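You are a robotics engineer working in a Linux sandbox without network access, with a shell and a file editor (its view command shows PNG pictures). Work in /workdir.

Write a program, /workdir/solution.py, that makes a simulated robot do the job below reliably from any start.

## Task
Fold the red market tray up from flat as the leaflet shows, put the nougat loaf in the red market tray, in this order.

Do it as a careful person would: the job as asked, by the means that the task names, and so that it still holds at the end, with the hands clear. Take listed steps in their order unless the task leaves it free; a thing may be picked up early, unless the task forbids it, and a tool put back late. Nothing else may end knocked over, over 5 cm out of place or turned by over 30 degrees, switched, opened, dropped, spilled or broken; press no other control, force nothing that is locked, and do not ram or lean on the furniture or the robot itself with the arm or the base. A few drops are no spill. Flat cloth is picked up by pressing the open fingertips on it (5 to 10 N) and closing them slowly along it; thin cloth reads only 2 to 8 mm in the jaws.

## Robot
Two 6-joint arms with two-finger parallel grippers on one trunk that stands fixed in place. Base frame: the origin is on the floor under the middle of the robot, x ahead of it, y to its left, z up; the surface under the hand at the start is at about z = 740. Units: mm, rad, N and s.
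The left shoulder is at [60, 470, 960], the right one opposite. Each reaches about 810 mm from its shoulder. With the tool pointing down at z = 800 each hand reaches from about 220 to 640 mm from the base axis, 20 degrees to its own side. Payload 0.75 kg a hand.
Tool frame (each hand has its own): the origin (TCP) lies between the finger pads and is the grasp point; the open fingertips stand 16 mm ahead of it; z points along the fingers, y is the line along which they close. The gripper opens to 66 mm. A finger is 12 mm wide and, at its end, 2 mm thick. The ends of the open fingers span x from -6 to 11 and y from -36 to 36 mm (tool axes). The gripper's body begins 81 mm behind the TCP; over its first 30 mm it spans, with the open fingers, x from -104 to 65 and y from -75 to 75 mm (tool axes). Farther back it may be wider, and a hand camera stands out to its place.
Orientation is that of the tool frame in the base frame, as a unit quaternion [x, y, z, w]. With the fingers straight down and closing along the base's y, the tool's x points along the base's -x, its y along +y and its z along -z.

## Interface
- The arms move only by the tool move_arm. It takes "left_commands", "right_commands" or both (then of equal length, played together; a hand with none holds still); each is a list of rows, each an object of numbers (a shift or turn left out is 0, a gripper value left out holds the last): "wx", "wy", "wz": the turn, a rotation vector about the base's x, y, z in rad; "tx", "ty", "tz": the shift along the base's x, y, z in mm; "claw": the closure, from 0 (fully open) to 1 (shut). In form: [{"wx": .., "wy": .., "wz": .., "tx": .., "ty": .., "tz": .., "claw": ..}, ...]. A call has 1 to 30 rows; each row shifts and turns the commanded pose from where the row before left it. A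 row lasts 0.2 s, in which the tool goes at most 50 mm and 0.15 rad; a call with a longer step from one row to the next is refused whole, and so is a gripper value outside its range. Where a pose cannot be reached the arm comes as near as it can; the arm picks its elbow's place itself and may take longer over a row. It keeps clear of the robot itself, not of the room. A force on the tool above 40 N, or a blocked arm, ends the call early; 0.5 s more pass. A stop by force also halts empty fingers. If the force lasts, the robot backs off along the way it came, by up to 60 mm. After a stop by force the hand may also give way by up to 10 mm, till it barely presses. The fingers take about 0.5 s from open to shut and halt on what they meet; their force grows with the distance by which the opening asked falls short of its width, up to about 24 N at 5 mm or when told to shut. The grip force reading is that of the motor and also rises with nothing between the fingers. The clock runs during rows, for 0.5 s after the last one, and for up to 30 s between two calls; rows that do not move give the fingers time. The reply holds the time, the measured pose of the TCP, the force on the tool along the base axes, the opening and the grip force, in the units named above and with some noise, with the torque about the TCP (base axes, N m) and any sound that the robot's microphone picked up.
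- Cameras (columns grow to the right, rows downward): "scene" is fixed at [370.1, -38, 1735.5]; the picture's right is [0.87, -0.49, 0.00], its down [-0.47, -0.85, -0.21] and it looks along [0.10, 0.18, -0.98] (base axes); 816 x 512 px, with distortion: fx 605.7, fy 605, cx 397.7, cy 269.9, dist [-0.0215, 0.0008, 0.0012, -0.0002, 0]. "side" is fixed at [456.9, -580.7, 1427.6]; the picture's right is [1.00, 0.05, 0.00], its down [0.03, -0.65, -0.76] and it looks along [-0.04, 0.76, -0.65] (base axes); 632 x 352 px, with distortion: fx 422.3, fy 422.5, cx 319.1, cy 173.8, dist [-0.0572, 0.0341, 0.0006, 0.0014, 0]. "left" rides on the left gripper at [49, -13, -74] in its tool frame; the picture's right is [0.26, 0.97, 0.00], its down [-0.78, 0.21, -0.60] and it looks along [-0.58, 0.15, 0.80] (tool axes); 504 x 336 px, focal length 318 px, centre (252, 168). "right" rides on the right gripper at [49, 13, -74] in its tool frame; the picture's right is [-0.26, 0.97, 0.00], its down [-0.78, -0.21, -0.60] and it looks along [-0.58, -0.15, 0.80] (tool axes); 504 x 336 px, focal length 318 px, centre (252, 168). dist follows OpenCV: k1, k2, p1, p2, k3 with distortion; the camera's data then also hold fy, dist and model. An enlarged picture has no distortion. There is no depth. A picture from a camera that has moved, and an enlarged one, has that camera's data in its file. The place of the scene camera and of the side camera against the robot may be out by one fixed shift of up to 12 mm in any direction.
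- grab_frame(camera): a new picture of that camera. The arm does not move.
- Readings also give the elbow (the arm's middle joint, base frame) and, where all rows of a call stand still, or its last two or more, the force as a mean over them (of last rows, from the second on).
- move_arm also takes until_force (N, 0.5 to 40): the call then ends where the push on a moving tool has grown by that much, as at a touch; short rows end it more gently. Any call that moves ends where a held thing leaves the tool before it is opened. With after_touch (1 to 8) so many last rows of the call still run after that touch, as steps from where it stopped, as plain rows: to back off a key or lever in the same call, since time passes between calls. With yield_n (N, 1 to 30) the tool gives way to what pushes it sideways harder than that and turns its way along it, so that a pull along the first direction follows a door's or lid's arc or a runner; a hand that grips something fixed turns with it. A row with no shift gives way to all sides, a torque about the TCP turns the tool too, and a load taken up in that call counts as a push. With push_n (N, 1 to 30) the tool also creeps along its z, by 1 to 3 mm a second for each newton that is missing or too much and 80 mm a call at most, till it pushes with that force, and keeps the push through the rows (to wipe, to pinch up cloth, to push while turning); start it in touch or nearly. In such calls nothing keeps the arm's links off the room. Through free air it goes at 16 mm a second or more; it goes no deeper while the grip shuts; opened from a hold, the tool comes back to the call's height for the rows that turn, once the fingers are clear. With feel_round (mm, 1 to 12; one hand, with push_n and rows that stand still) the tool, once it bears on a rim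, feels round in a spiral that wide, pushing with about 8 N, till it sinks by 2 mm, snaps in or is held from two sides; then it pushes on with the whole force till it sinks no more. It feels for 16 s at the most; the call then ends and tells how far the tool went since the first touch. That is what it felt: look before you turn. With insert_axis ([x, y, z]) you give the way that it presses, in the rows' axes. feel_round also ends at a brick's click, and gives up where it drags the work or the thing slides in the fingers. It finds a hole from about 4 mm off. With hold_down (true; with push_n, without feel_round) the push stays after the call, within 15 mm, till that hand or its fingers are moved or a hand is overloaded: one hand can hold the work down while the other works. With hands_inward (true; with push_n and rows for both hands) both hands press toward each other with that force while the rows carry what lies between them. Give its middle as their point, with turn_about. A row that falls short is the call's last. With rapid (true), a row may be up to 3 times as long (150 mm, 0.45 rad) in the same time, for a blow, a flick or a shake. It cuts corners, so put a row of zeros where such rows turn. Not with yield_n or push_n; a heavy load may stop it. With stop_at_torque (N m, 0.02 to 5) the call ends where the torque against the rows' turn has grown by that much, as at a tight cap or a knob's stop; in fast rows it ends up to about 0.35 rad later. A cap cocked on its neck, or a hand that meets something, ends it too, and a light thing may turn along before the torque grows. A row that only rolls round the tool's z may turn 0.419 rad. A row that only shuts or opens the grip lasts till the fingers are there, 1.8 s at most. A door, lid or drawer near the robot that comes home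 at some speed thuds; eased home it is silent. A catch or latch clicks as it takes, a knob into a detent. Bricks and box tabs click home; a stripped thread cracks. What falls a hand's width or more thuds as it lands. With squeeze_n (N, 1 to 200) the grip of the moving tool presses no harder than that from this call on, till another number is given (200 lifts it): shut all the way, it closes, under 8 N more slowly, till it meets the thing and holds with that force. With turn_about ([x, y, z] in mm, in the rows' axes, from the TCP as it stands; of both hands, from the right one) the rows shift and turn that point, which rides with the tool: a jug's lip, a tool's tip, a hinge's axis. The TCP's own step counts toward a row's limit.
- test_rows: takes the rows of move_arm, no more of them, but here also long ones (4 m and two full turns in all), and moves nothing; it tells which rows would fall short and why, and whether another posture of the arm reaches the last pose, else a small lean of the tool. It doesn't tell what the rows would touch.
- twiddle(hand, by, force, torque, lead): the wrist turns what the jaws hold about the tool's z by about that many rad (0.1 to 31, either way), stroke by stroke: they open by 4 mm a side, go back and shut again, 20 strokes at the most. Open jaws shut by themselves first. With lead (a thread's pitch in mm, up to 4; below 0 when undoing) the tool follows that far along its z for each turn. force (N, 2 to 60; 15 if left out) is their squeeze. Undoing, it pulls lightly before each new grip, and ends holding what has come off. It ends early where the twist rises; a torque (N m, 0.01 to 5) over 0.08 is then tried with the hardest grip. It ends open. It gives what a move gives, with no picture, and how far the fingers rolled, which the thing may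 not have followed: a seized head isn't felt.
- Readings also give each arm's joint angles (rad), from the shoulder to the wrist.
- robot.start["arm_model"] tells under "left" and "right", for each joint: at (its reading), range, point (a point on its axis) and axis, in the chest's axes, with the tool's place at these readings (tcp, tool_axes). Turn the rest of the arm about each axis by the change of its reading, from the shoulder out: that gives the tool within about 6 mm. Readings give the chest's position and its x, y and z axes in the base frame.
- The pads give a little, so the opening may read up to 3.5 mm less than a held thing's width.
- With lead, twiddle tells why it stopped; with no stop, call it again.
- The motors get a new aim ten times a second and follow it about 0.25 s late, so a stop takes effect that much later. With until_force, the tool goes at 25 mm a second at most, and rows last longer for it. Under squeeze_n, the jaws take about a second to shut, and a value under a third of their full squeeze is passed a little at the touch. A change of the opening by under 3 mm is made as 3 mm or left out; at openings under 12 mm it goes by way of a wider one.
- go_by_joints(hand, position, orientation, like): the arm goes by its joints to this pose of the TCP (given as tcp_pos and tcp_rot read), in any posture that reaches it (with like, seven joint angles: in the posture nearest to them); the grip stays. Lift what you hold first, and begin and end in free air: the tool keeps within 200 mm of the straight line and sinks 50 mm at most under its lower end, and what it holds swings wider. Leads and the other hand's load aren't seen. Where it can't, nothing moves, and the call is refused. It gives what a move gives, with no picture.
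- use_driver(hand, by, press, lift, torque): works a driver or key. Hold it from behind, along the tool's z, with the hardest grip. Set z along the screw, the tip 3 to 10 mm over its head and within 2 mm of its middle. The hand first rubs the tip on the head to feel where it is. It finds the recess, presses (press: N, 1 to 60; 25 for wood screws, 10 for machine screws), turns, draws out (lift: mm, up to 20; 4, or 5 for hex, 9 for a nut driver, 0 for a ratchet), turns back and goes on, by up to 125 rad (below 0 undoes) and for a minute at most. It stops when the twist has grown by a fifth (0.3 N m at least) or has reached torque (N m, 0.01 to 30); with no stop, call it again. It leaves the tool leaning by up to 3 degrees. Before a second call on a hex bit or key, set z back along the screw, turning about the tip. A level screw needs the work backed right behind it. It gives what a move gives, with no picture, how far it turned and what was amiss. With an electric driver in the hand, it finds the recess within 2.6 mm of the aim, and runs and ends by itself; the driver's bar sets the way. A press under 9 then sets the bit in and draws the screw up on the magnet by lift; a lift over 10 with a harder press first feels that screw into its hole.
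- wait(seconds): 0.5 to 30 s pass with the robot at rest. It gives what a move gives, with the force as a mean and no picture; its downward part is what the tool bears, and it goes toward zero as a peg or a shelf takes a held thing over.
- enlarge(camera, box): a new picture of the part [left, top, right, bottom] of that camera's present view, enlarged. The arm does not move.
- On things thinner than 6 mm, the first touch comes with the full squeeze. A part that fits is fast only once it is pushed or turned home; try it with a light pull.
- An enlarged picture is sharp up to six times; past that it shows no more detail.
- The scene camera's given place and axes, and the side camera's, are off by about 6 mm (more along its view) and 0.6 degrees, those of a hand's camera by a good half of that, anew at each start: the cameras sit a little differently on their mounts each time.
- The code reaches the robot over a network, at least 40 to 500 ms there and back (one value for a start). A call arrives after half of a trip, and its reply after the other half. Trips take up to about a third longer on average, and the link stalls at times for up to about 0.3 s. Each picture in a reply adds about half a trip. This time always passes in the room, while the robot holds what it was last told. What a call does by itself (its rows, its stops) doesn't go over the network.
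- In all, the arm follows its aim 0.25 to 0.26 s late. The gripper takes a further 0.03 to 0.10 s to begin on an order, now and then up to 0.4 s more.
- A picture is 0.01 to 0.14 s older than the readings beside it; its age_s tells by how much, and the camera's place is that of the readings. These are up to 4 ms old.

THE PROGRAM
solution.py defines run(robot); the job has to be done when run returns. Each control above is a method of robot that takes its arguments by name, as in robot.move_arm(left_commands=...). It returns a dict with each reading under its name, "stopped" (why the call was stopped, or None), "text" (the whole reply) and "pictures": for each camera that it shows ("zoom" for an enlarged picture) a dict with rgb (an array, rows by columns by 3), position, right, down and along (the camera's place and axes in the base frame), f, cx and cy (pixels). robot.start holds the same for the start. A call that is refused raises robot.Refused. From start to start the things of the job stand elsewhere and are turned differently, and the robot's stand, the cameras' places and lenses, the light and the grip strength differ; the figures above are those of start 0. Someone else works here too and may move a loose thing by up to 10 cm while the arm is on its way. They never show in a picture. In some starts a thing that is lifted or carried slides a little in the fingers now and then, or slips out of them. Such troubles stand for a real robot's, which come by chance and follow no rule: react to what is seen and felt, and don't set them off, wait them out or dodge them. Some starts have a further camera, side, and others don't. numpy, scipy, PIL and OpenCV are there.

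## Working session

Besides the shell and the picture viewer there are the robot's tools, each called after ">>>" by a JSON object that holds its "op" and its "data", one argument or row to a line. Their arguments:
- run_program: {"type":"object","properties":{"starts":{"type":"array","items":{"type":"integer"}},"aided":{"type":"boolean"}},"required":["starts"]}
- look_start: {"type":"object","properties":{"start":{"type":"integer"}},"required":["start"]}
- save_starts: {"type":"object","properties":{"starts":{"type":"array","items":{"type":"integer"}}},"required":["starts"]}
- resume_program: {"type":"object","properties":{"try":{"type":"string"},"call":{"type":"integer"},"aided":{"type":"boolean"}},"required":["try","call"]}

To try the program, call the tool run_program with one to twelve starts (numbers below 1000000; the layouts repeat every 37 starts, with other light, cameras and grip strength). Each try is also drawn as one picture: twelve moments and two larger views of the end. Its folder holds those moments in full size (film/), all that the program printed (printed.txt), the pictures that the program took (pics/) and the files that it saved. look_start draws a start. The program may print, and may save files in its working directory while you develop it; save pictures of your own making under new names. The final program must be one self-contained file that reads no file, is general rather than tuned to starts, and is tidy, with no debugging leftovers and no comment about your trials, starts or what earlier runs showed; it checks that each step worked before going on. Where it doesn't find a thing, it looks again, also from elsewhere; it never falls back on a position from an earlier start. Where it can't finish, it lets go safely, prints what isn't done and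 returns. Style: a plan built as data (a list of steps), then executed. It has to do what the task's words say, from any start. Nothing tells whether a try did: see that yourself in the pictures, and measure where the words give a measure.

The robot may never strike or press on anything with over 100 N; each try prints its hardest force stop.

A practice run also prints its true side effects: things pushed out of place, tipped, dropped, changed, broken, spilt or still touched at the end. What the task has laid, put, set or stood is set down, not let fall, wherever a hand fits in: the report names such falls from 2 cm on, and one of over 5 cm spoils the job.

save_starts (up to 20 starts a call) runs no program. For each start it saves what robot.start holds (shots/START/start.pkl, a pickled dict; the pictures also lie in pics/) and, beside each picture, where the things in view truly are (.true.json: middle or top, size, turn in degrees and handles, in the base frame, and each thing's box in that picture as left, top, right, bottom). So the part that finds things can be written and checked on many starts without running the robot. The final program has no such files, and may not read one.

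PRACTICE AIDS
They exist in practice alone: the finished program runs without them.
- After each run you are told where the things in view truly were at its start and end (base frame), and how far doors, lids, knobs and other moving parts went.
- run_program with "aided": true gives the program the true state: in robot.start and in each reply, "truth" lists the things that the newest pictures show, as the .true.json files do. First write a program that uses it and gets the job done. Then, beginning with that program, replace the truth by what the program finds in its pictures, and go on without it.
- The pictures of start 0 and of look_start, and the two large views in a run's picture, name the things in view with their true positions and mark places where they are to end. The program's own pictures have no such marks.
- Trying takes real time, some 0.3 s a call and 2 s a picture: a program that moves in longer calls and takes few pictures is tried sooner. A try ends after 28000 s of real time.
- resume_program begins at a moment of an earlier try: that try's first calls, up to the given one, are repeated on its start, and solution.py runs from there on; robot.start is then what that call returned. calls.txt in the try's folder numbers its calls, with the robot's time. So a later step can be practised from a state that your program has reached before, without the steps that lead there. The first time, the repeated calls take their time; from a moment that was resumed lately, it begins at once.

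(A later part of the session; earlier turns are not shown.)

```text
truly, parts that move: red market tray right front ear turns from 90 (shut) to 0 (open) degrees: 0 at the start, 0 to 52.1 on the way, 9.4 at the end; red market tray right outer wall turns from 90 (shut) to 0 (open) degrees: 0 at the start, -1.8 to 1.1 on the way, 0 at the end; red market tray right wall top turns from 90 (shut) to 0 (open) degrees: -0 at the start, -0 to 1.4 on the way, 0.9 at the end; red market tray front wall turns from 90 (shut) to 0 (open) degrees: -0 at the start, -0.2 to 132 on the way, 63.5 at the end; red market tray right inner wall turns from 90 (shut) to 0 (open) degrees: -0 at the start, -0 to 1.4 on the way, 0.8 at the end; red market tray left inner wall turns from 90 (shut) to 0 (open) degrees: -0 at the start, -0.1 to 1.2 on the way, 1 at the end; red market tray left wall top turns from 90 (shut) to 0 (open) degrees: -0 at the start, -0.1 to 1.4 on the way, 0.9 at the end; red market tray left front ear turns from 90 (shut) to 0 (open) degrees: -0 at the start, -0.5 to 1.4 on the way, 0.4 at the end
turn in the right ears: missed the near wall
turn in the right ears: missed the near wall
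turn in the right ears: missed the near wall
FAILED turn in the right ears

start 20: the program ran to its end; ended at 1433 s after 518 calls; force stops 0; side effects: none; picture: runs/077_start20/film.png
truly, at the start (base frame, mm): red market tray middle [295.0, 176.0, 741.0], turned -104.0 degrees; nougat loaf middle [408.0, -107.0, 757.0], turned -6.0 degrees; red market tray inside top [299.0, 175.0, 742.0], turned -104.0 degrees; red market tray left wall top middle [330.0, 312.0, 741.0], turned to -0.0 degrees (shut 90.0, open 0.0); red market tray left outer wall middle [323.0, 287.0, 741.0], turned to 0.0 degrees (shut 90.0, open 0.0); red market tray left inner wall middle [336.0, 336.0, 741.0], turned to -0.0 degrees (shut 90.0, open 0.0); red market tray left back ear middle [394.0, 265.0, 741.0], turned to 0.0 degrees (shut 90.0, open 0.0); red market tray left front ear middle [251.0, 302.0, 741.0], turned to -0.0 degrees (shut 90.0, open 0.0); red market tray right back ear middle [339.0, 50.0, 741.0], turned to 0.0 degrees (shut 90.0, open 0.0); red market tray right inner wall middle [254.0, 15.0, 741.0], turned to -0.0 degrees (shut 90.0, open 0.0); red market tray right wall top middle [260.0, 40.0, 741.0], turned to -0.0 degrees (shut 90.0, open 0.0); red market tray back wall middle [368.0, 157.0, 741.0], turned to -0.0 degrees (shut 90.0, open 0.0); red market tray right outer wall middle [266.0, 65.0, 741.0], turned to 0.0 degrees (shut 90.0, open 0.0); red market tray front wall middle [222.0, 195.0, 741.0], turned to -0.0 degrees (shut 90.0, open 0.0); leaflet middle [604.0, 266.0, 873.0], turned -95.0 degrees; red market tray right front ear middle [196.0, 87.0, 741.0], turned to 0.0 degrees (shut 90.0, open 0.0)
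truly, at the end (base frame, mm): red market tray middle [306.0, 250.0, 741.0], turned -78.0 degrees; nougat loaf middle [552.0, -262.0, 757.0], turned 0.0 degrees; red market tray inside top [309.0, 251.0, 742.0], turned -78.0 degrees; red market tray left inner wall middle [270.0, 412.0, 742.0], turned to 0.8 degrees (shut 90.0, open 0.0); red market tray left back ear middle [335.0, 369.0, 763.0], turned to 9.5 degrees (shut 90.0, open 0.0); red market tray left wall top middle [276.0, 387.0, 741.0], turned to 0.8 degrees (shut 90.0, open 0.0); red market tray left front ear middle [226.0, 345.0, 763.0], turned to 15.9 degrees (shut 90.0, open 0.0); red market tray left outer wall middle [281.0, 362.0, 741.0], turned to 0.1 degrees (shut 90.0, open 0.0); red market tray back wall middle [362.0, 262.0, 764.0], turned to 76.3 degrees (shut 90.0, open 0.0); red market tray front wall middle [243.0, 237.0, 761.0], turned to 60.1 degrees (shut 90.0, open 0.0); red market tray right back ear middle [385.0, 154.0, 762.0], turned to -1.0 degrees (shut 90.0, open 0.0); red market tray right front ear middle [267.0, 129.0, 760.0], turned to -1.2 degrees (shut 90.0, open 0.0); red market tray right outer wall middle [330.0, 138.0, 741.0], turned to 0.1 degrees (shut 90.0, open 0.0); leaflet middle [604.0, 266.0, 873.0], turned -95.0 degrees; red market tray right wall top middle [335.0, 113.0, 741.0], turned to 0.6 degrees (shut 90.0, open 0.0)
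truly, parts that move: red market tray left wall top turns from 90 (shut) to 0 (open) degrees: -0 at the start, -0 to 2.2 on the way, 0.8 at the end; red market tray left outer wall turns from 90 (shut) to 0 (open) degrees: 0 at the start, -6.4 to 1.4 on the way, 0.1 at the end; red market tray left inner wall turns from 90 (shut) to 0 (open) degrees: -0 at the start, -0 to 1.9 on the way, 0.8 at the end; red market tray left back ear turns from 90 (shut) to 0 (open) degrees: 0 at the start, 0 to 52.5 on the way, 9.5 at the end; red market tray left front ear turns from 90 (shut) to 0 (open) degrees: -0 at the start, -0 to 55.4 on the way, 15.9 at the end; red market tray right back ear turns from 90 (shut) to 0 (open) degrees: 0 at the start, -1.4 to 0.5 on the way, -1 at the end; red market tray right inner wall turns from 90 (shut) to 0 (open) degrees: -0 at the start, -0.1 to 0.1 on the way, 0 at the end; red market tray right wall top turns from 90 (shut) to 0 (open) degrees: -0 at the start, -0.1 to 1.4 on the way, 0.6 at the end
move the loaf out of the way: missed the loaf
turn in the right ears: missed the near wall
turn in the right ears: missed the near wall
turn in the right ears: missed the near wall
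FAILED turn in the right ears

start 10: the program ran to its end; ended at 1205 s after 433 calls; force stops 0; side effects: none; picture: runs/077_start10/film.png
truly, at the start (base frame, mm): red market tray middle [281.0, 128.0, 741.0], turned 98.0 degrees; nougat loaf middle [425.0, -168.0, 757.0], turned -6.0 degrees; red market tray inside top [277.0, 127.0, 742.0], turned 98.0 degrees; red market tray left inner wall middle [305.0, -36.0, 741.0], turned to -0.0 degrees (shut 90.0, open 0.0); red market tray right front ear middle [338.0, 248.0, 741.0], turned to 0.0 degrees (shut 90.0, open 0.0); red market tray left wall top middle [301.0, -11.0, 741.0], turned to -0.0 degrees (shut 90.0, open 0.0); red market tray front wall middle [356.0, 139.0, 741.0], turned to -0.0 degrees (shut 90.0, open 0.0); red market tray left outer wall middle [297.0, 14.0, 741.0], turned to 0.0 degrees (shut 90.0, open 0.0); red market tray left back ear middle [224.0, 7.0, 741.0], turned to 0.0 degrees (shut 90.0, open 0.0); red market tray right outer wall middle [264.0, 241.0, 741.0], turned to 0.0 degrees (shut 90.0, open 0.0); red market tray right wall top middle [261.0, 267.0, 741.0], turned to -0.0 degrees (shut 90.0, open 0.0); red market tray right inner wall middle [257.0, 292.0, 741.0], turned to -0.0 degrees (shut 90.0, open 0.0); red market tray left front ear middle [370.0, 29.0, 741.0], turned to -0.0 degrees (shut 90.0, open 0.0); leaflet middle [620.0, 134.0, 873.0], turned -86.0 degrees; red market tray right back ear middle [192.0, 227.0, 741.0], turned to 0.0 degrees (shut 90.0, open 0.0); red market tray back wall middle [206.0, 117.0, 741.0], turned to -0.0 degrees (shut 90.0, open 0.0)
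truly, at the end (base frame, mm): red market tray middle [404.0, 235.0, 741.0], turned 72.0 degrees; nougat loaf middle [551.0, -268.0, 757.0], turned -1.0 degrees; red market tray inside top [400.0, 236.0, 742.0], turned 72.0 degrees; red market tray right back ear middle [388.0, 356.0, 764.0], turned to 12.2 degrees (shut 90.0, open 0.0); red market tray right inner wall middle [455.0, 393.0, 742.0], turned to 1.3 degrees (shut 90.0, open 0.0); red market tray right wall top middle [447.0, 368.0, 741.0], turned to 1.2 degrees (shut 90.0, open 0.0); red market tray right outer wall middle [439.0, 344.0, 741.0], turned to -0.5 degrees (shut 90.0, open 0.0); red market tray right front ear middle [494.0, 322.0, 763.0], turned to 9.4 degrees (shut 90.0, open 0.0); red market tray back wall middle [349.0, 253.0, 764.0], turned to 75.6 degrees (shut 90.0, open 0.0); red market tray front wall middle [464.0, 216.0, 762.0], turned to 62.9 degrees (shut 90.0, open 0.0); red market tray left back ear middle [315.0, 147.0, 762.0], turned to -0.7 degrees (shut 90.0, open 0.0); red market tray left outer wall middle [369.0, 126.0, 741.0], turned to 0.8 degrees (shut 90.0, open 0.0); red market tray left front ear middle [429.0, 110.0, 760.0], turned to -0.6 degrees (shut 90.0, open 0.0); red market tray left wall top middle [361.0, 101.0, 742.0], turned to 0.8 degrees (shut 90.0, open 0.0); leaflet middle [620.0, 134.0, 873.0], turned -86.0 degrees; red market tray left inner wall middle [353.0, 77.0, 742.0], turned to -0.0 degrees (shut 90.0, open 0.0)
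truly, parts that move: red market tray left inner wall turns from 90 (shut) to 0 (open) degrees: -0 at the start, -0 to -0 on the way, -0 at the end; red market tray right front ear turns from 90 (shut) to 0 (open) degrees: 0 at the start, 0 to 52.5 on the way, 9.4 at the end; red market tray left wall top turns from 90 (shut) to 0 (open) degrees: -0 at the start, -0 to 1.3 on the way, 0.8 at the end; red market tray front wall turns from 90 (shut) to 0 (open) degrees: -0 at the start, -0 to 131.7 on the way, 62.9 at the end; red market tray left outer wall turns from 90 (shut) to 0 (open) degrees: 0 at the start, 0 to 0.9 on the way, 0.8 at the end; red market tray left back ear turns from 90 (shut) to 0 (open) degrees: 0 at the start, -0.7 to 1.4 on the way, -0.7 at the end; red market tray right outer wall turns from 90 (shut) to 0 (open) degrees: 0 at the start, -4.2 to 1 on the way, -0.5 at the end; red market tray right wall top turns from 90 (shut) to 0 (open) degrees: -0 at the start, -0 to 1.9 on the way, 1.2 at the end
FAILED raise the second long wall

start 6: the program ran to its end; ended at 2004 s after 775 calls; force stops 0; side effects: none; picture: runs/077_start6/film.png
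truly, at the start (base frame, mm): red market tray middle [328.0, 19.0, 741.0], turned -53.0 degrees; nougat loaf middle [451.0, -222.0, 757.0], turned -77.0 degrees; red market tray inside top [331.0, 21.0, 742.0], turned -53.0 degrees; red market tray back wall middle [388.0, 64.0, 741.0], turned to -0.0 degrees (shut 90.0, open 0.0); red market tray left back ear middle [320.0, 152.0, 741.0], turned to 0.0 degrees (shut 90.0, open 0.0); red market tray left outer wall middle [259.0, 110.0, 741.0], turned to 0.0 degrees (shut 90.0, open 0.0); red market tray left wall top middle [243.0, 130.0, 741.0], turned to -0.0 degrees (shut 90.0, open 0.0); red market tray right front ear middle [336.0, -114.0, 741.0], turned to 0.0 degrees (shut 90.0, open 0.0); red market tray front wall middle [268.0, -27.0, 741.0], turned to -0.0 degrees (shut 90.0, open 0.0); red market tray right inner wall middle [428.0, -113.0, 741.0], turned to -0.0 degrees (shut 90.0, open 0.0); red market tray right wall top middle [413.0, -93.0, 741.0], turned to -0.0 degrees (shut 90.0, open 0.0); red market tray left inner wall middle [228.0, 151.0, 741.0], turned to -0.0 degrees (shut 90.0, open 0.0); red market tray left front ear middle [202.0, 62.0, 741.0], turned to -0.0 degrees (shut 90.0, open 0.0); red market tray right back ear middle [454.0, -25.0, 741.0], turned to 0.0 degrees (shut 90.0, open 0.0); red market tray right outer wall middle [397.0, -72.0, 741.0], turned to 0.0 degrees (shut 90.0, open 0.0); leaflet middle [667.0, 81.0, 873.0], turned -73.0 degrees
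truly, at the end (base frame, mm): red market tray middle [391.0, -43.0, 741.0], turned -91.0 degrees; nougat loaf middle [551.0, -256.0, 757.0], turned 0.0 degrees; red market tray inside top [395.0, -43.0, 742.0], turned -91.0 degrees; red market tray left wall top middle [394.0, 45.0, 788.0], turned to 87.8 degrees (shut 90.0, open 0.0); red market tray right inner wall middle [388.0, -206.0, 753.0], turned to -0.9 degrees (shut 90.0, open 0.0); red market tray left front ear middle [364.0, 46.0, 763.0], turned to 89.4 degrees (shut 90.0, open 0.0); red market tray left outer wall middle [394.0, 48.0, 765.0], turned to 89.4 degrees (shut 90.0, open 0.0); red market tray left inner wall middle [394.0, 43.0, 765.0], turned to 91.4 degrees (shut 90.0, open 0.0); red market tray right wall top middle [388.0, -183.0, 742.0], turned to 27.0 degrees (shut 90.0, open 0.0); red market tray right front ear middle [359.0, -136.0, 763.0], turned to 76.1 degrees (shut 90.0, open 0.0); red market tray left back ear middle [424.0, 44.0, 764.0], turned to 89.4 degrees (shut 90.0, open 0.0); red market tray right back ear middle [420.0, -135.0, 764.0], turned to 83.8 degrees (shut 90.0, open 0.0); red market tray right outer wall middle [389.0, -158.0, 741.0], turned to 0.0 degrees (shut 90.0, open 0.0); red market tray front wall middle [339.0, -42.0, 765.0], turned to 89.5 degrees (shut 90.0, open 0.0); red market tray back wall middle [444.0, -45.0, 765.0], turned to 87.6 degrees (shut 90.0, open 0.0); leaflet middle [667.0, 81.0, 873.0], turned -73.0 degrees
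truly, parts that move: red market tray back wall turns from 90 (shut) to 0 (open) degrees: -0 at the start, -0 to 131.9 on the way, 87.6 at the end; red market tray left back ear turns from 90 (shut) to 0 (open) degrees: 0 at the start, 0 to 145.4 on the way, 89.4 at the end; red market tray left outer wall turns from 90 (shut) to 0 (open) degrees: 0 at the start, -8.2 to 90.6 on the way, 89.4 at the end; red market tray left wall top turns from 90 (shut) to 0 (open) degrees: -0 at the start, -0.7 to 136.6 on the way, 87.8 at the end; red market tray right front ear turns from 90 (shut) to 0 (open) degrees: 0 at the start, -2.5 to 131.7 on the way, 76.1 at the end; red market tray front wall turns from 90 (shut) to 0 (open) degrees: -0 at the start, -0 to 130.3 on the way, 89.5 at the end; red market tray right inner wall turns from 90 (shut) to 0 (open) degrees: -0 at the start, -1.4 to 12.4 on the way, -0.9 at the end; red market tray right wall top turns from 90 (shut) to 0 (open) degrees: -0 at the start, -0.9 to 58.1 on the way, 27 at the end
FAILED close the right end

start 8: the program ran to its end; ended at 1521 s after 549 calls; force stops 1, the hardest at 48 N; side effects: none; picture: runs/077_start8/film.png
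truly, at the start (base frame, mm): red market tray middle [533.0, 230.0, 741.0], turned -124.0 degrees; nougat loaf middle [417.0, -96.0, 757.0], turned -137.0 degrees; red market tray inside top [536.0, 227.0, 742.0], turned -124.0 degrees; hive body middle [422.0, -900.0, 791.0], turned -90.0 degrees; red market tray front wall middle [470.0, 271.0, 741.0], turned to -0.0 degrees (shut 90.0, open 0.0); red market tray left front ear middle [532.0, 363.0, 741.0], turned to -0.0 degrees (shut 90.0, open 0.0); hive roof middle [600.0, -845.0, 778.0], turned -90.0 degrees; red market tray right front ear middle [410.0, 178.0, 741.0], turned to 0.0 degrees (shut 90.0, open 0.0); red market tray left outer wall middle [596.0, 325.0, 741.0], turned to 0.0 degrees (shut 90.0, open 0.0); red market tray right outer wall middle [470.0, 134.0, 741.0], turned to 0.0 degrees (shut 90.0, open 0.0); red market tray left wall top middle [610.0, 346.0, 741.0], turned to -0.0 degrees (shut 90.0, open 0.0); red market tray right wall top middle [455.0, 113.0, 741.0], turned to -0.0 degrees (shut 90.0, open 0.0); red market tray left inner wall middle [624.0, 368.0, 741.0], turned to -0.0 degrees (shut 90.0, open 0.0); red market tray back wall middle [596.0, 188.0, 741.0], turned to -0.0 degrees (shut 90.0, open 0.0); red market tray right inner wall middle [441.0, 91.0, 741.0], turned to -0.0 degrees (shut 90.0, open 0.0); red market tray left back ear middle [656.0, 281.0, 741.0], turned to 0.0 degrees (shut 90.0, open 0.0)
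truly, at the end (base frame, mm): red market tray middle [407.0, -11.0, 741.0], turned -90.0 degrees; nougat loaf middle [406.0, -19.0, 759.0], turned 91.0 degrees; red market tray inside top [411.0, -11.0, 742.0], turned -90.0 degrees; red market tray right wall top middle [407.0, -100.0, 788.0], turned to 88.1 degrees (shut 90.0, open 0.0); red market tray right front ear middle [378.0, -100.0, 763.0], turned to 89.5 degrees (shut 90.0, open 0.0); red market tray right outer wall middle [407.0, -102.0, 765.0], turned to 89.4 degrees (shut 90.0, open 0.0); red market tray right inner wall middle [407.0, -97.0, 765.0], turned to 91.5 degrees (shut 90.0, open 0.0); red market tray right back ear middle [437.0, -99.0, 763.0], turned to 89.4 degrees (shut 90.0, open 0.0); red market tray left wall top middle [406.0, 78.0, 788.0], turned to 88.0 degrees (shut 90.0, open 0.0); red market tray left front ear middle [377.0, 77.0, 763.0], turned to 89.5 degrees (shut 90.0, open 0.0); red market tray left outer wall middle [406.0, 80.0, 765.0], turned to 89.4 degrees (shut 90.0, open 0.0); red market tray left inner wall middle [406.0, 75.0, 765.0], turned to 91.3 degrees (shut 90.0, open 0.0); red market tray left back ear middle [436.0, 78.0, 763.0], turned to 89.4 degrees (shut 90.0, open 0.0)
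truly, parts that move: red market tray front wall turns from 90 (shut) to 0 (open) degrees: -0 at the start, -0 to 130.4 on the way, 90.7 at the end; red market tray left front ear turns from 90 (shut) to 0 (open) degrees: -0 at the start, -0 to 140.8 on the way, 89.5 at the end; red market tray right front ear turns from 90 (shut) to 0 (open) degrees: 0 at the start, -1.3 to 147.3 on the way, 89.5 at the end; red market tray left outer wall turns from 90 (shut) to 0 (open) degrees: 0 at the start, -5.7 to 90.7 on the way, 89.4 at the end; red market tray right outer wall turns from 90 (shut) to 0 (open) degrees: 0 at the start, -7.2 to 89.7 on the way, 89.4 at the end; red market tray left wall top turns from 90 (shut) to 0 (open) degrees: -0 at the start, -1 to 134.7 on the way, 88 at the end; red market tray right wall top turns from 90 (shut) to 0 (open) degrees: -0 at the start, -0.9 to 103 on the way, 88.1 at the end; red market tray left inner wall turns from 90 (shut) to 0 (open) degrees: -0 at the start, -1.1 to 117.3 on the way, 91.3 at the end
put the loaf in the tray: missed the loaf
finished @413,-17/91 w+=92 e++=86 e-+=90 w-=89 e+-=90 e--=90 o+=85 t+=64 i+=95 o-=92 t-=84 i-=94

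start 12: the program ran to its end; ended at 676 s after 235 calls; force stops 0; side effects: none; picture: runs/077_start12/film.png
truly, at the start (base frame, mm): red market tray middle [376.0, 142.0, 741.0], turned -114.0 degrees; nougat loaf middle [464.0, -132.0, 757.0], turned -154.0 degrees; red market tray inside top [380.0, 140.0, 742.0], turned -114.0 degrees; red market tray left outer wall middle [423.0, 246.0, 741.0], turned to 0.0 degrees (shut 90.0, open 0.0); red market tray left wall top middle [434.0, 270.0, 741.0], turned to -0.0 degrees (shut 90.0, open 0.0); red market tray left inner wall middle [444.0, 293.0, 741.0], turned to -0.0 degrees (shut 90.0, open 0.0); red market tray left front ear middle [354.0, 273.0, 741.0], turned to -0.0 degrees (shut 90.0, open 0.0); red market tray left back ear middle [489.0, 212.0, 741.0], turned to 0.0 degrees (shut 90.0, open 0.0); red market tray front wall middle [307.0, 173.0, 741.0], turned to -0.0 degrees (shut 90.0, open 0.0); red market tray back wall middle [445.0, 111.0, 741.0], turned to -0.0 degrees (shut 90.0, open 0.0); red market tray right inner wall middle [308.0, -9.0, 741.0], turned to -0.0 degrees (shut 90.0, open 0.0); red market tray right wall top middle [319.0, 14.0, 741.0], turned to -0.0 degrees (shut 90.0, open 0.0); red market tray right outer wall middle [329.0, 37.0, 741.0], turned to 0.0 degrees (shut 90.0, open 0.0); red market tray right front ear middle [263.0, 71.0, 741.0], turned to 0.0 degrees (shut 90.0, open 0.0); leaflet middle [722.0, 238.0, 873.0], turned -78.0 degrees; red market tray right back ear middle [398.0, 10.0, 741.0], turned to 0.0 degrees (shut 90.0, open 0.0)
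truly, at the end (base frame, mm): red market tray middle [419.0, -16.0, 741.0], turned -94.0 degrees; nougat loaf middle [545.0, -264.0, 757.0], turned 179.0 degrees; red market tray inside top [423.0, -16.0, 742.0], turned -94.0 degrees; red market tray left front ear middle [368.0, 99.0, 762.0], turned to 12.9 degrees (shut 90.0, open 0.0); red market tray left inner wall middle [431.0, 150.0, 742.0], turned to 1.0 degrees (shut 90.0, open 0.0); red market tray left wall top middle [429.0, 124.0, 741.0], turned to 0.8 degrees (shut 90.0, open 0.0); red market tray left back ear middle [481.0, 90.0, 763.0], turned to 9.8 degrees (shut 90.0, open 0.0); red market tray left outer wall middle [427.0, 99.0, 741.0], turned to 0.1 degrees (shut 90.0, open 0.0); red market tray front wall middle [355.0, -11.0, 761.0], turned to 60.2 degrees (shut 90.0, open 0.0); red market tray back wall middle [477.0, -20.0, 764.0], turned to 74.7 degrees (shut 90.0, open 0.0); leaflet middle [722.0, 238.0, 873.0], turned -78.0 degrees; red market tray right inner wall middle [406.0, -181.0, 741.0], turned to -0.0 degrees (shut 90.0, open 0.0); red market tray right wall top middle [408.0, -156.0, 741.0], turned to 0.6 degrees (shut 90.0, open 0.0); red market tray right front ear middle [347.0, -121.0, 760.0], turned to -0.8 degrees (shut 90.0, open 0.0); red market tray right back ear middle [468.0, -130.0, 762.0], turned to -0.4 degrees (shut 90.0, open 0.0); red market tray right outer wall middle [410.0, -130.0, 741.0], turned to -0.0 degrees (shut 90.0, open 0.0)
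truly, parts that move: red market tray left outer wall turns from 90 (shut) to 0 (open) degrees: 0 at the start, -4.5 to 1.1 on the way, 0.1 at the end; red market tray left wall top turns from 90 (shut) to 0 (open) degrees: -0 at the start, -0 to 1.9 on the way, 0.8 at the end; red market tray left inner wall turns from 90 (shut) to 0 (open) degrees: -0 at the start, -0 to 1.6 on the way, 1 at the end; red market tray left front ear turns from 90 (shut) to 0 (open) degrees: -0 at the start, -0 to 56.7 on the way, 12.9 at the end; red market tray left back ear turns from 90 (shut) to 0 (open) degrees: 0 at the start, 0 to 51.8 on the way, 9.8 at the end; red market tray front wall turns from 90 (shut) to 0 (open) degrees: -0 at the start, -0 to 130 on the way, 60.2 at the end; red market tray back wall turns from 90 (shut) to 0 (open) degrees: -0 at the start, -0.1 to 131 on the way, 74.7 at the end; red market tray right inner wall turns from 90 (shut) to 0 (open) degrees: -0 at the start, -0 to -0 on the way, -0 at the end
turn in the right ears: missed the near wall
turn in the right ears: missed the near wall
turn in the right ears: missed the near wall
FAILED turn in the right ears

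start 13: the program ran to its end; ended at 730 s after 284 calls; force stops 0; side effects: none; picture: runs/077_start13/film.png
truly, at the start (base frame, mm): red market tray middle [453.0, 226.0, 741.0], turned 94.0 degrees; nougat loaf middle [417.0, -118.0, 757.0], turned -123.0 degrees; red market tray inside top [449.0, 226.0, 742.0], turned 94.0 degrees; red market tray right outer wall middle [444.0, 340.0, 741.0], turned to 0.0 degrees (shut 90.0, open 0.0); red market tray right wall top middle [442.0, 366.0, 741.0], turned to -0.0 degrees (shut 90.0, open 0.0); red market tray right front ear middle [518.0, 342.0, 741.0], turned to 0.0 degrees (shut 90.0, open 0.0); red market tray right inner wall middle [440.0, 391.0, 741.0], turned to -0.0 degrees (shut 90.0, open 0.0); red market tray right back ear middle [370.0, 331.0, 741.0], turned to 0.0 degrees (shut 90.0, open 0.0); red market tray front wall middle [528.0, 232.0, 741.0], turned to -0.0 degrees (shut 90.0, open 0.0); red market tray back wall middle [377.0, 220.0, 741.0], turned to -0.0 degrees (shut 90.0, open 0.0); leaflet middle [715.0, 201.0, 873.0], turned -96.0 degrees; red market tray left back ear middle [388.0, 110.0, 741.0], turned to 0.0 degrees (shut 90.0, open 0.0); red market tray left outer wall middle [462.0, 112.0, 741.0], turned to 0.0 degrees (shut 90.0, open 0.0); red market tray left front ear middle [535.0, 121.0, 741.0], turned to -0.0 degrees (shut 90.0, open 0.0); red market tray left inner wall middle [466.0, 61.0, 741.0], turned to -0.0 degrees (shut 90.0, open 0.0); red market tray left wall top middle [464.0, 86.0, 741.0], turned to -0.0 degrees (shut 90.0, open 0.0)
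truly, at the end (base frame, mm): red market tray middle [425.0, -21.0, 741.0], turned 91.0 degrees; nougat loaf middle [552.0, -259.0, 757.0], turned 179.0 degrees; red market tray inside top [421.0, -21.0, 742.0], turned 91.0 degrees; red market tray right inner wall middle [423.0, 145.0, 742.0], turned to 0.9 degrees (shut 90.0, open 0.0); red market tray right back ear middle [365.0, 89.0, 763.0], turned to 12.9 degrees (shut 90.0, open 0.0); red market tray right wall top middle [423.0, 120.0, 741.0], turned to 0.8 degrees (shut 90.0, open 0.0); red market tray right front ear middle [476.0, 90.0, 763.0], turned to 13.3 degrees (shut 90.0, open 0.0); red market tray right outer wall middle [423.0, 94.0, 741.0], turned to 0.0 degrees (shut 90.0, open 0.0); red market tray back wall middle [361.0, -21.0, 762.0], turned to 60.3 degrees (shut 90.0, open 0.0); red market tray front wall middle [483.0, -20.0, 764.0], turned to 75.2 degrees (shut 90.0, open 0.0); leaflet middle [715.0, 201.0, 873.0], turned -96.0 degrees; red market tray left inner wall middle [426.0, -186.0, 741.0], turned to -0.1 degrees (shut 90.0, open 0.0); red market tray left back ear middle [362.0, -132.0, 760.0], turned to -0.7 degrees (shut 90.0, open 0.0); red market tray left wall top middle [426.0, -161.0, 741.0], turned to 0.8 degrees (shut 90.0, open 0.0); red market tray left outer wall middle [426.0, -135.0, 741.0], turned to -0.0 degrees (shut 90.0, open 0.0); red market tray left front ear middle [484.0, -131.0, 762.0], turned to -1.2 degrees (shut 90.0, open 0.0)
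truly, parts that move: red market tray right outer wall turns from 90 (shut) to 0 (open) degrees: 0 at the start, -4.2 to 1.1 on the way, 0 at the end; red market tray right wall top turns from 90 (shut) to 0 (open) degrees: -0 at the start, -0 to 1.9 on the way, 0.8 at the end; red market tray right front ear turns from 90 (shut) to 0 (open) degrees: 0 at the start, 0 to 59 on the way, 13.3 at the end; red market tray right inner wall turns from 90 (shut) to 0 (open) degrees: -0 at the start, -0 to 1.4 on the way, 0.9 at the end; red market tray right back ear turns from 90 (shut) to 0 (open) degrees: 0 at the start, 0 to 55.5 on the way, 12.9 at the end; red market tray front wall turns from 90 (shut) to 0 (open) degrees: -0 at the start, -0.1 to 132.3 on the way, 75.2 at the end; red market tray back wall turns from 90 (shut) to 0 (open) degrees: -0 at the start, -0.2 to 130.4 on the way, 60.3 at the end; red market tray left back ear turns from 90 (shut) to 0 (open) degrees: 0 at the start, -0.7 to 1.4 on the way, -0.7 at the end
turn in the right ears: missed the near wall
turn in the right ears: missed the near wall
turn in the right ears: missed the near wall
FAILED turn in the right ears

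start 15: the program ran to its end; ended at 1319 s after 517 calls; force stops 0; side effects: none; picture: runs/077_start15/film.png
truly, at the start (base frame, mm): red market tray middle [357.0, 121.0, 741.0], turned -90.0 degrees; nougat loaf middle [488.0, -121.0, 757.0], turned -82.0 degrees; red market tray inside top [361.0, 121.0, 742.0], turned -90.0 degrees; red market tray right inner wall middle [356.0, -44.0, 741.0], turned to -0.0 degrees (shut 90.0, open 0.0); red market tray right wall top middle [356.0, -19.0, 741.0], turned to -0.0 degrees (shut 90.0, open 0.0); red market tray right outer wall middle [356.0, 7.0, 741.0], turned to 0.0 degrees (shut 90.0, open 0.0); red market tray right front ear middle [282.0, 11.0, 741.0], turned to 0.0 degrees (shut 90.0, open 0.0); red market tray right back ear middle [430.0, 10.0, 741.0], turned to 0.0 degrees (shut 90.0, open 0.0); red market tray left outer wall middle [358.0, 236.0, 741.0], turned to 0.0 degrees (shut 90.0, open 0.0); red market tray left wall top middle [358.0, 262.0, 741.0], turned to -0.0 degrees (shut 90.0, open 0.0); red market tray left inner wall middle [358.0, 287.0, 741.0], turned to -0.0 degrees (shut 90.0, open 0.0); red market tray left front ear middle [284.0, 233.0, 741.0], turned to -0.0 degrees (shut 90.0, open 0.0); red market tray left back ear middle [432.0, 232.0, 741.0], turned to 0.0 degrees (shut 90.0, open 0.0); red market tray front wall middle [281.0, 122.0, 741.0], turned to -0.0 degrees (shut 90.0, open 0.0); red market tray back wall middle [433.0, 121.0, 741.0], turned to -0.0 degrees (shut 90.0, open 0.0)
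truly, at the end (base frame, mm): red market tray middle [410.0, -46.0, 741.0], turned -89.0 degrees; nougat loaf middle [551.0, -262.0, 757.0], turned 0.0 degrees; red market tray inside top [414.0, -46.0, 742.0], turned -89.0 degrees; red market tray right wall top middle [412.0, -164.0, 780.0], turned to 75.9 degrees (shut 90.0, open 0.0); red market tray right inner wall middle [411.0, -141.0, 788.0], turned to 35.8 degrees (shut 90.0, open 0.0); red market tray left wall top middle [408.0, 43.0, 788.0], turned to 87.4 degrees (shut 90.0, open 0.0); red market tray right outer wall middle [412.0, -151.0, 760.0], turned to 51.8 degrees (shut 90.0, open 0.0); red market tray right front ear middle [382.0, -136.0, 763.0], turned to 87.8 degrees (shut 90.0, open 0.0); red market tray left outer wall middle [408.0, 45.0, 765.0], turned to 89.4 degrees (shut 90.0, open 0.0); red market tray left front ear middle [379.0, 42.0, 763.0], turned to 89.4 degrees (shut 90.0, open 0.0); red market tray left inner wall middle [408.0, 40.0, 765.0], turned to 91.7 degrees (shut 90.0, open 0.0); red market tray right back ear middle [441.0, -135.0, 763.0], turned to 86.5 degrees (shut 90.0, open 0.0); red market tray left back ear middle [438.0, 43.0, 763.0], turned to 89.4 degrees (shut 90.0, open 0.0); red market tray front wall middle [358.0, -47.0, 765.0], turned to 90.7 degrees (shut 90.0, open 0.0); red market tray back wall middle [462.0, -45.0, 765.0], turned to 89.1 degrees (shut 90.0, open 0.0); leaflet middle [765.0, 17.0, 873.0], turned -83.0 degrees
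truly, parts that move: red market tray right inner wall turns from 90 (shut) to 0 (open) degrees: -0 at the start, -0.1 to 67.2 on the way, 35.8 at the end; red market tray right wall top turns from 90 (shut) to 0 (open) degrees: -0 at the start, -0.3 to 129.7 on the way, 75.9 at the end; red market tray right outer wall turns from 90 (shut) to 0 (open) degrees: 0 at the start, -5.9 to 90.5 on the way, 51.8 at the end; red market tray right front ear turns from 90 (shut) to 0 (open) degrees: 0 at the start, -0.3 to 144.3 on the way, 87.8 at the end; red market tray right back ear turns from 90 (shut) to 0 (open) degrees: 0 at the start, -1.5 to 145.3 on the way, 86.5 at the end; red market tray left outer wall turns from 90 (shut) to 0 (open) degrees: 0 at the start, -2.6 to 90.6 on the way, 89.4 at the end; red market tray left wall top turns from 90 (shut) to 0 (open) degrees: -0 at the start, -0 to 103.5 on the way, 87.4 at the end; red market tray left inner wall turns from 90 (shut) to 0 (open) degrees: -0 at the start, -0 to 119.6 on the way, 91.7 at the end
FAILED close the right end

start 18: the program ran to its end; ended at 1054 s after 375 calls; force stops 0; side effects: none; picture: runs/077_start18/film.png
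truly, at the start (base frame, mm): red market tray middle [473.0, 57.0, 741.0], turned -62.0 degrees; nougat loaf middle [422.0, -140.0, 757.0], turned -167.0 degrees; red market tray inside top [476.0, 59.0, 742.0], turned -62.0 degrees; red market tray right front ear middle [460.0, -76.0, 741.0], turned to 0.0 degrees (shut 90.0, open 0.0); red market tray right wall top middle [539.0, -67.0, 741.0], turned to -0.0 degrees (shut 90.0, open 0.0); red market tray front wall middle [406.0, 21.0, 741.0], turned to -0.0 degrees (shut 90.0, open 0.0); red market tray right inner wall middle [551.0, -89.0, 741.0], turned to -0.0 degrees (shut 90.0, open 0.0); red market tray right outer wall middle [527.0, -44.0, 741.0], turned to 0.0 degrees (shut 90.0, open 0.0); red market tray left inner wall middle [395.0, 203.0, 741.0], turned to -0.0 degrees (shut 90.0, open 0.0); red market tray left wall top middle [406.0, 180.0, 741.0], turned to -0.0 degrees (shut 90.0, open 0.0); red market tray left outer wall middle [419.0, 158.0, 741.0], turned to 0.0 degrees (shut 90.0, open 0.0); red market tray left front ear middle [355.0, 119.0, 741.0], turned to -0.0 degrees (shut 90.0, open 0.0); red market tray right back ear middle [590.0, -6.0, 741.0], turned to 0.0 degrees (shut 90.0, open 0.0); red market tray left back ear middle [486.0, 189.0, 741.0], turned to 0.0 degrees (shut 90.0, open 0.0); red market tray back wall middle [539.0, 93.0, 741.0], turned to -0.0 degrees (shut 90.0, open 0.0); leaflet middle [751.0, 62.0, 873.0], turned -81.0 degrees
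truly, at the end (base frame, mm): red market tray middle [364.0, 274.0, 741.0], turned -58.0 degrees; nougat loaf middle [551.0, -262.0, 757.0], turned -180.0 degrees; red market tray inside top [367.0, 276.0, 742.0], turned -58.0 degrees; red market tray right front ear middle [369.0, 146.0, 760.0], turned to -1.1 degrees (shut 90.0, open 0.0); red market tray right inner wall middle [452.0, 133.0, 741.0], turned to -0.0 degrees (shut 90.0, open 0.0); red market tray right wall top middle [439.0, 155.0, 741.0], turned to 0.6 degrees (shut 90.0, open 0.0); red market tray right outer wall middle [425.0, 177.0, 741.0], turned to 0.2 degrees (shut 90.0, open 0.0); red market tray left back ear middle [351.0, 396.0, 763.0], turned to 10.1 degrees (shut 90.0, open 0.0); red market tray left inner wall middle [276.0, 414.0, 742.0], turned to 0.7 degrees (shut 90.0, open 0.0); red market tray left wall top middle [289.0, 392.0, 741.0], turned to 0.6 degrees (shut 90.0, open 0.0); red market tray right back ear middle [472.0, 211.0, 762.0], turned to -0.7 degrees (shut 90.0, open 0.0); red market tray front wall middle [310.0, 240.0, 762.0], turned to 60.8 degrees (shut 90.0, open 0.0); red market tray left outer wall middle [303.0, 370.0, 741.0], turned to 0.1 degrees (shut 90.0, open 0.0); red market tray left front ear middle [255.0, 336.0, 762.0], turned to 11.3 degrees (shut 90.0, open 0.0); red market tray back wall middle [413.0, 305.0, 764.0], turned to 75.3 degrees (shut 90.0, open 0.0); leaflet middle [751.0, 62.0, 873.0], turned -81.0 degrees
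truly, parts that move: red market tray right front ear turns from 90 (shut) to 0 (open) degrees: 0 at the start, -1.4 to 1.4 on the way, -1.1 at the end; red market tray right wall top turns from 90 (shut) to 0 (open) degrees: -0 at the start, -0.2 to 1.3 on the way, 0.6 at the end; red market tray front wall turns from 90 (shut) to 0 (open) degrees: -0 at the start, -0 to 131 on the way, 60.8 at the end; red market tray right inner wall turns from 90 (shut) to 0 (open) degrees: -0 at the start, -0.1 to -0 on the way, -0 at the end; red market tray right outer wall turns from 90 (shut) to 0 (open) degrees: 0 at the start, 0 to 1 on the way, 0.2 at the end; red market tray left inner wall turns from 90 (shut) to 0 (open) degrees: -0 at the start, -0 to 1.4 on the way, 0.7 at the end; red market tray left wall top turns from 90 (shut) to 0 (open) degrees: -0 at the start, -0 to 1.4 on the way, 0.6 at the end; red market tray left outer wall turns from 90 (shut) to 0 (open) degrees: 0 at the start, -1.2 to 1 on the way, 0.1 at the end
turn in the right ears: missed the near wall
turn in the right ears: missed the near wall
FAILED turn in the right ears

start 19: the program ran to its end; ended at 1144 s after 439 calls; force stops 0; side effects: none; picture: runs/077_start19/film.png
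truly, at the start (base frame, mm): red market tray middle [459.0, 73.0, 741.0], turned -93.0 degrees; nougat loaf middle [440.0, -218.0, 757.0], turned 73.0 degrees; red market tray inside top [463.0, 73.0, 742.0], turned -93.0 degrees; red market tray right inner wall middle [450.0, -92.0, 741.0], turned to -0.0 degrees (shut 90.0, open 0.0); red market tray right wall top middle [452.0, -67.0, 741.0], turned to -0.0 degrees (shut 90.0, open 0.0); red market tray right front ear middle [379.0, -33.0, 741.0], turned to 0.0 degrees (shut 90.0, open 0.0); red market tray right outer wall middle [453.0, -41.0, 741.0], turned to 0.0 degrees (shut 90.0, open 0.0); red market tray front wall middle [384.0, 77.0, 741.0], turned to -0.0 degrees (shut 90.0, open 0.0); red market tray left front ear middle [392.0, 188.0, 741.0], turned to -0.0 degrees (shut 90.0, open 0.0); red market tray right back ear middle [527.0, -42.0, 741.0], turned to 0.0 degrees (shut 90.0, open 0.0); red market tray left outer wall middle [466.0, 187.0, 741.0], turned to 0.0 degrees (shut 90.0, open 0.0); red market tray left wall top middle [467.0, 213.0, 741.0], turned to -0.0 degrees (shut 90.0, open 0.0); red market tray left inner wall middle [468.0, 239.0, 741.0], turned to -0.0 degrees (shut 90.0, open 0.0); red market tray back wall middle [535.0, 69.0, 741.0], turned to -0.0 degrees (shut 90.0, open 0.0); red market tray left back ear middle [539.0, 180.0, 741.0], turned to 0.0 degrees (shut 90.0, open 0.0); leaflet middle [690.0, 200.0, 873.0], turned -84.0 degrees
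truly, at the end (base frame, mm): red market tray middle [295.0, 300.0, 741.0], turned -92.0 degrees; nougat loaf middle [543.0, -264.0, 757.0], turned -1.0 degrees; red market tray inside top [299.0, 300.0, 742.0], turned -92.0 degrees; red market tray right inner wall middle [289.0, 135.0, 741.0], turned to -0.0 degrees (shut 90.0, open 0.0); red market tray right wall top middle [290.0, 160.0, 741.0], turned to 0.6 degrees (shut 90.0, open 0.0); red market tray right back ear middle [353.0, 187.0, 761.0], turned to -0.8 degrees (shut 90.0, open 0.0); red market tray right outer wall middle [291.0, 186.0, 741.0], turned to 0.1 degrees (shut 90.0, open 0.0); red market tray right front ear middle [228.0, 192.0, 760.0], turned to -1.0 degrees (shut 90.0, open 0.0); red market tray left inner wall middle [302.0, 466.0, 742.0], turned to 0.8 degrees (shut 90.0, open 0.0); red market tray left front ear middle [242.0, 413.0, 763.0], turned to 13.3 degrees (shut 90.0, open 0.0); red market tray left wall top middle [301.0, 441.0, 741.0], turned to 0.6 degrees (shut 90.0, open 0.0); red market tray left back ear middle [358.0, 408.0, 762.0], turned to 10.1 degrees (shut 90.0, open 0.0); red market tray left outer wall middle [300.0, 415.0, 741.0], turned to 0.0 degrees (shut 90.0, open 0.0); red market tray back wall middle [358.0, 298.0, 762.0], turned to 63.9 degrees (shut 90.0, open 0.0); red market tray front wall middle [232.0, 303.0, 762.0], turned to 61.0 degrees (shut 90.0, open 0.0); leaflet middle [690.0, 200.0, 873.0], turned -84.0 degrees
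truly, parts that move: red market tray right inner wall turns from 90 (shut) to 0 (open) degrees: -0 at the start, -0 to -0 on the way, -0 at the end; red market tray right wall top turns from 90 (shut) to 0 (open) degrees: -0 at the start, -0 to 1.4 on the way, 0.6 at the end; red market tray right front ear turns from 90 (shut) to 0 (open) degrees: 0 at the start, -1.2 to 1.4 on the way, -1 at the end; red market tray right outer wall turns from 90 (shut) to 0 (open) degrees: 0 at the start, -0.1 to 1.2 on the way, 0.1 at the end; red market tray front wall turns from 90 (shut) to 0 (open) degrees: -0 at the start, -0 to 130.2 on the way, 61 at the end; red market tray left front ear turns from 90 (shut) to 0 (open) degrees: -0 at the start, -0 to 57.4 on the way, 13.3 at the end; red market tray right back ear turns from 90 (shut) to 0 (open) degrees: 0 at the start, -1.1 to 0 on the way, -0.8 at the end; red market tray left outer wall turns from 90 (shut) to 0 (open) degrees: 0 at the start, -5.5 to 1 on the way, 0 at the end
turn in the right ears: missed the near wall
turn in the right ears: missed the near wall
FAILED turn in the right ears
```

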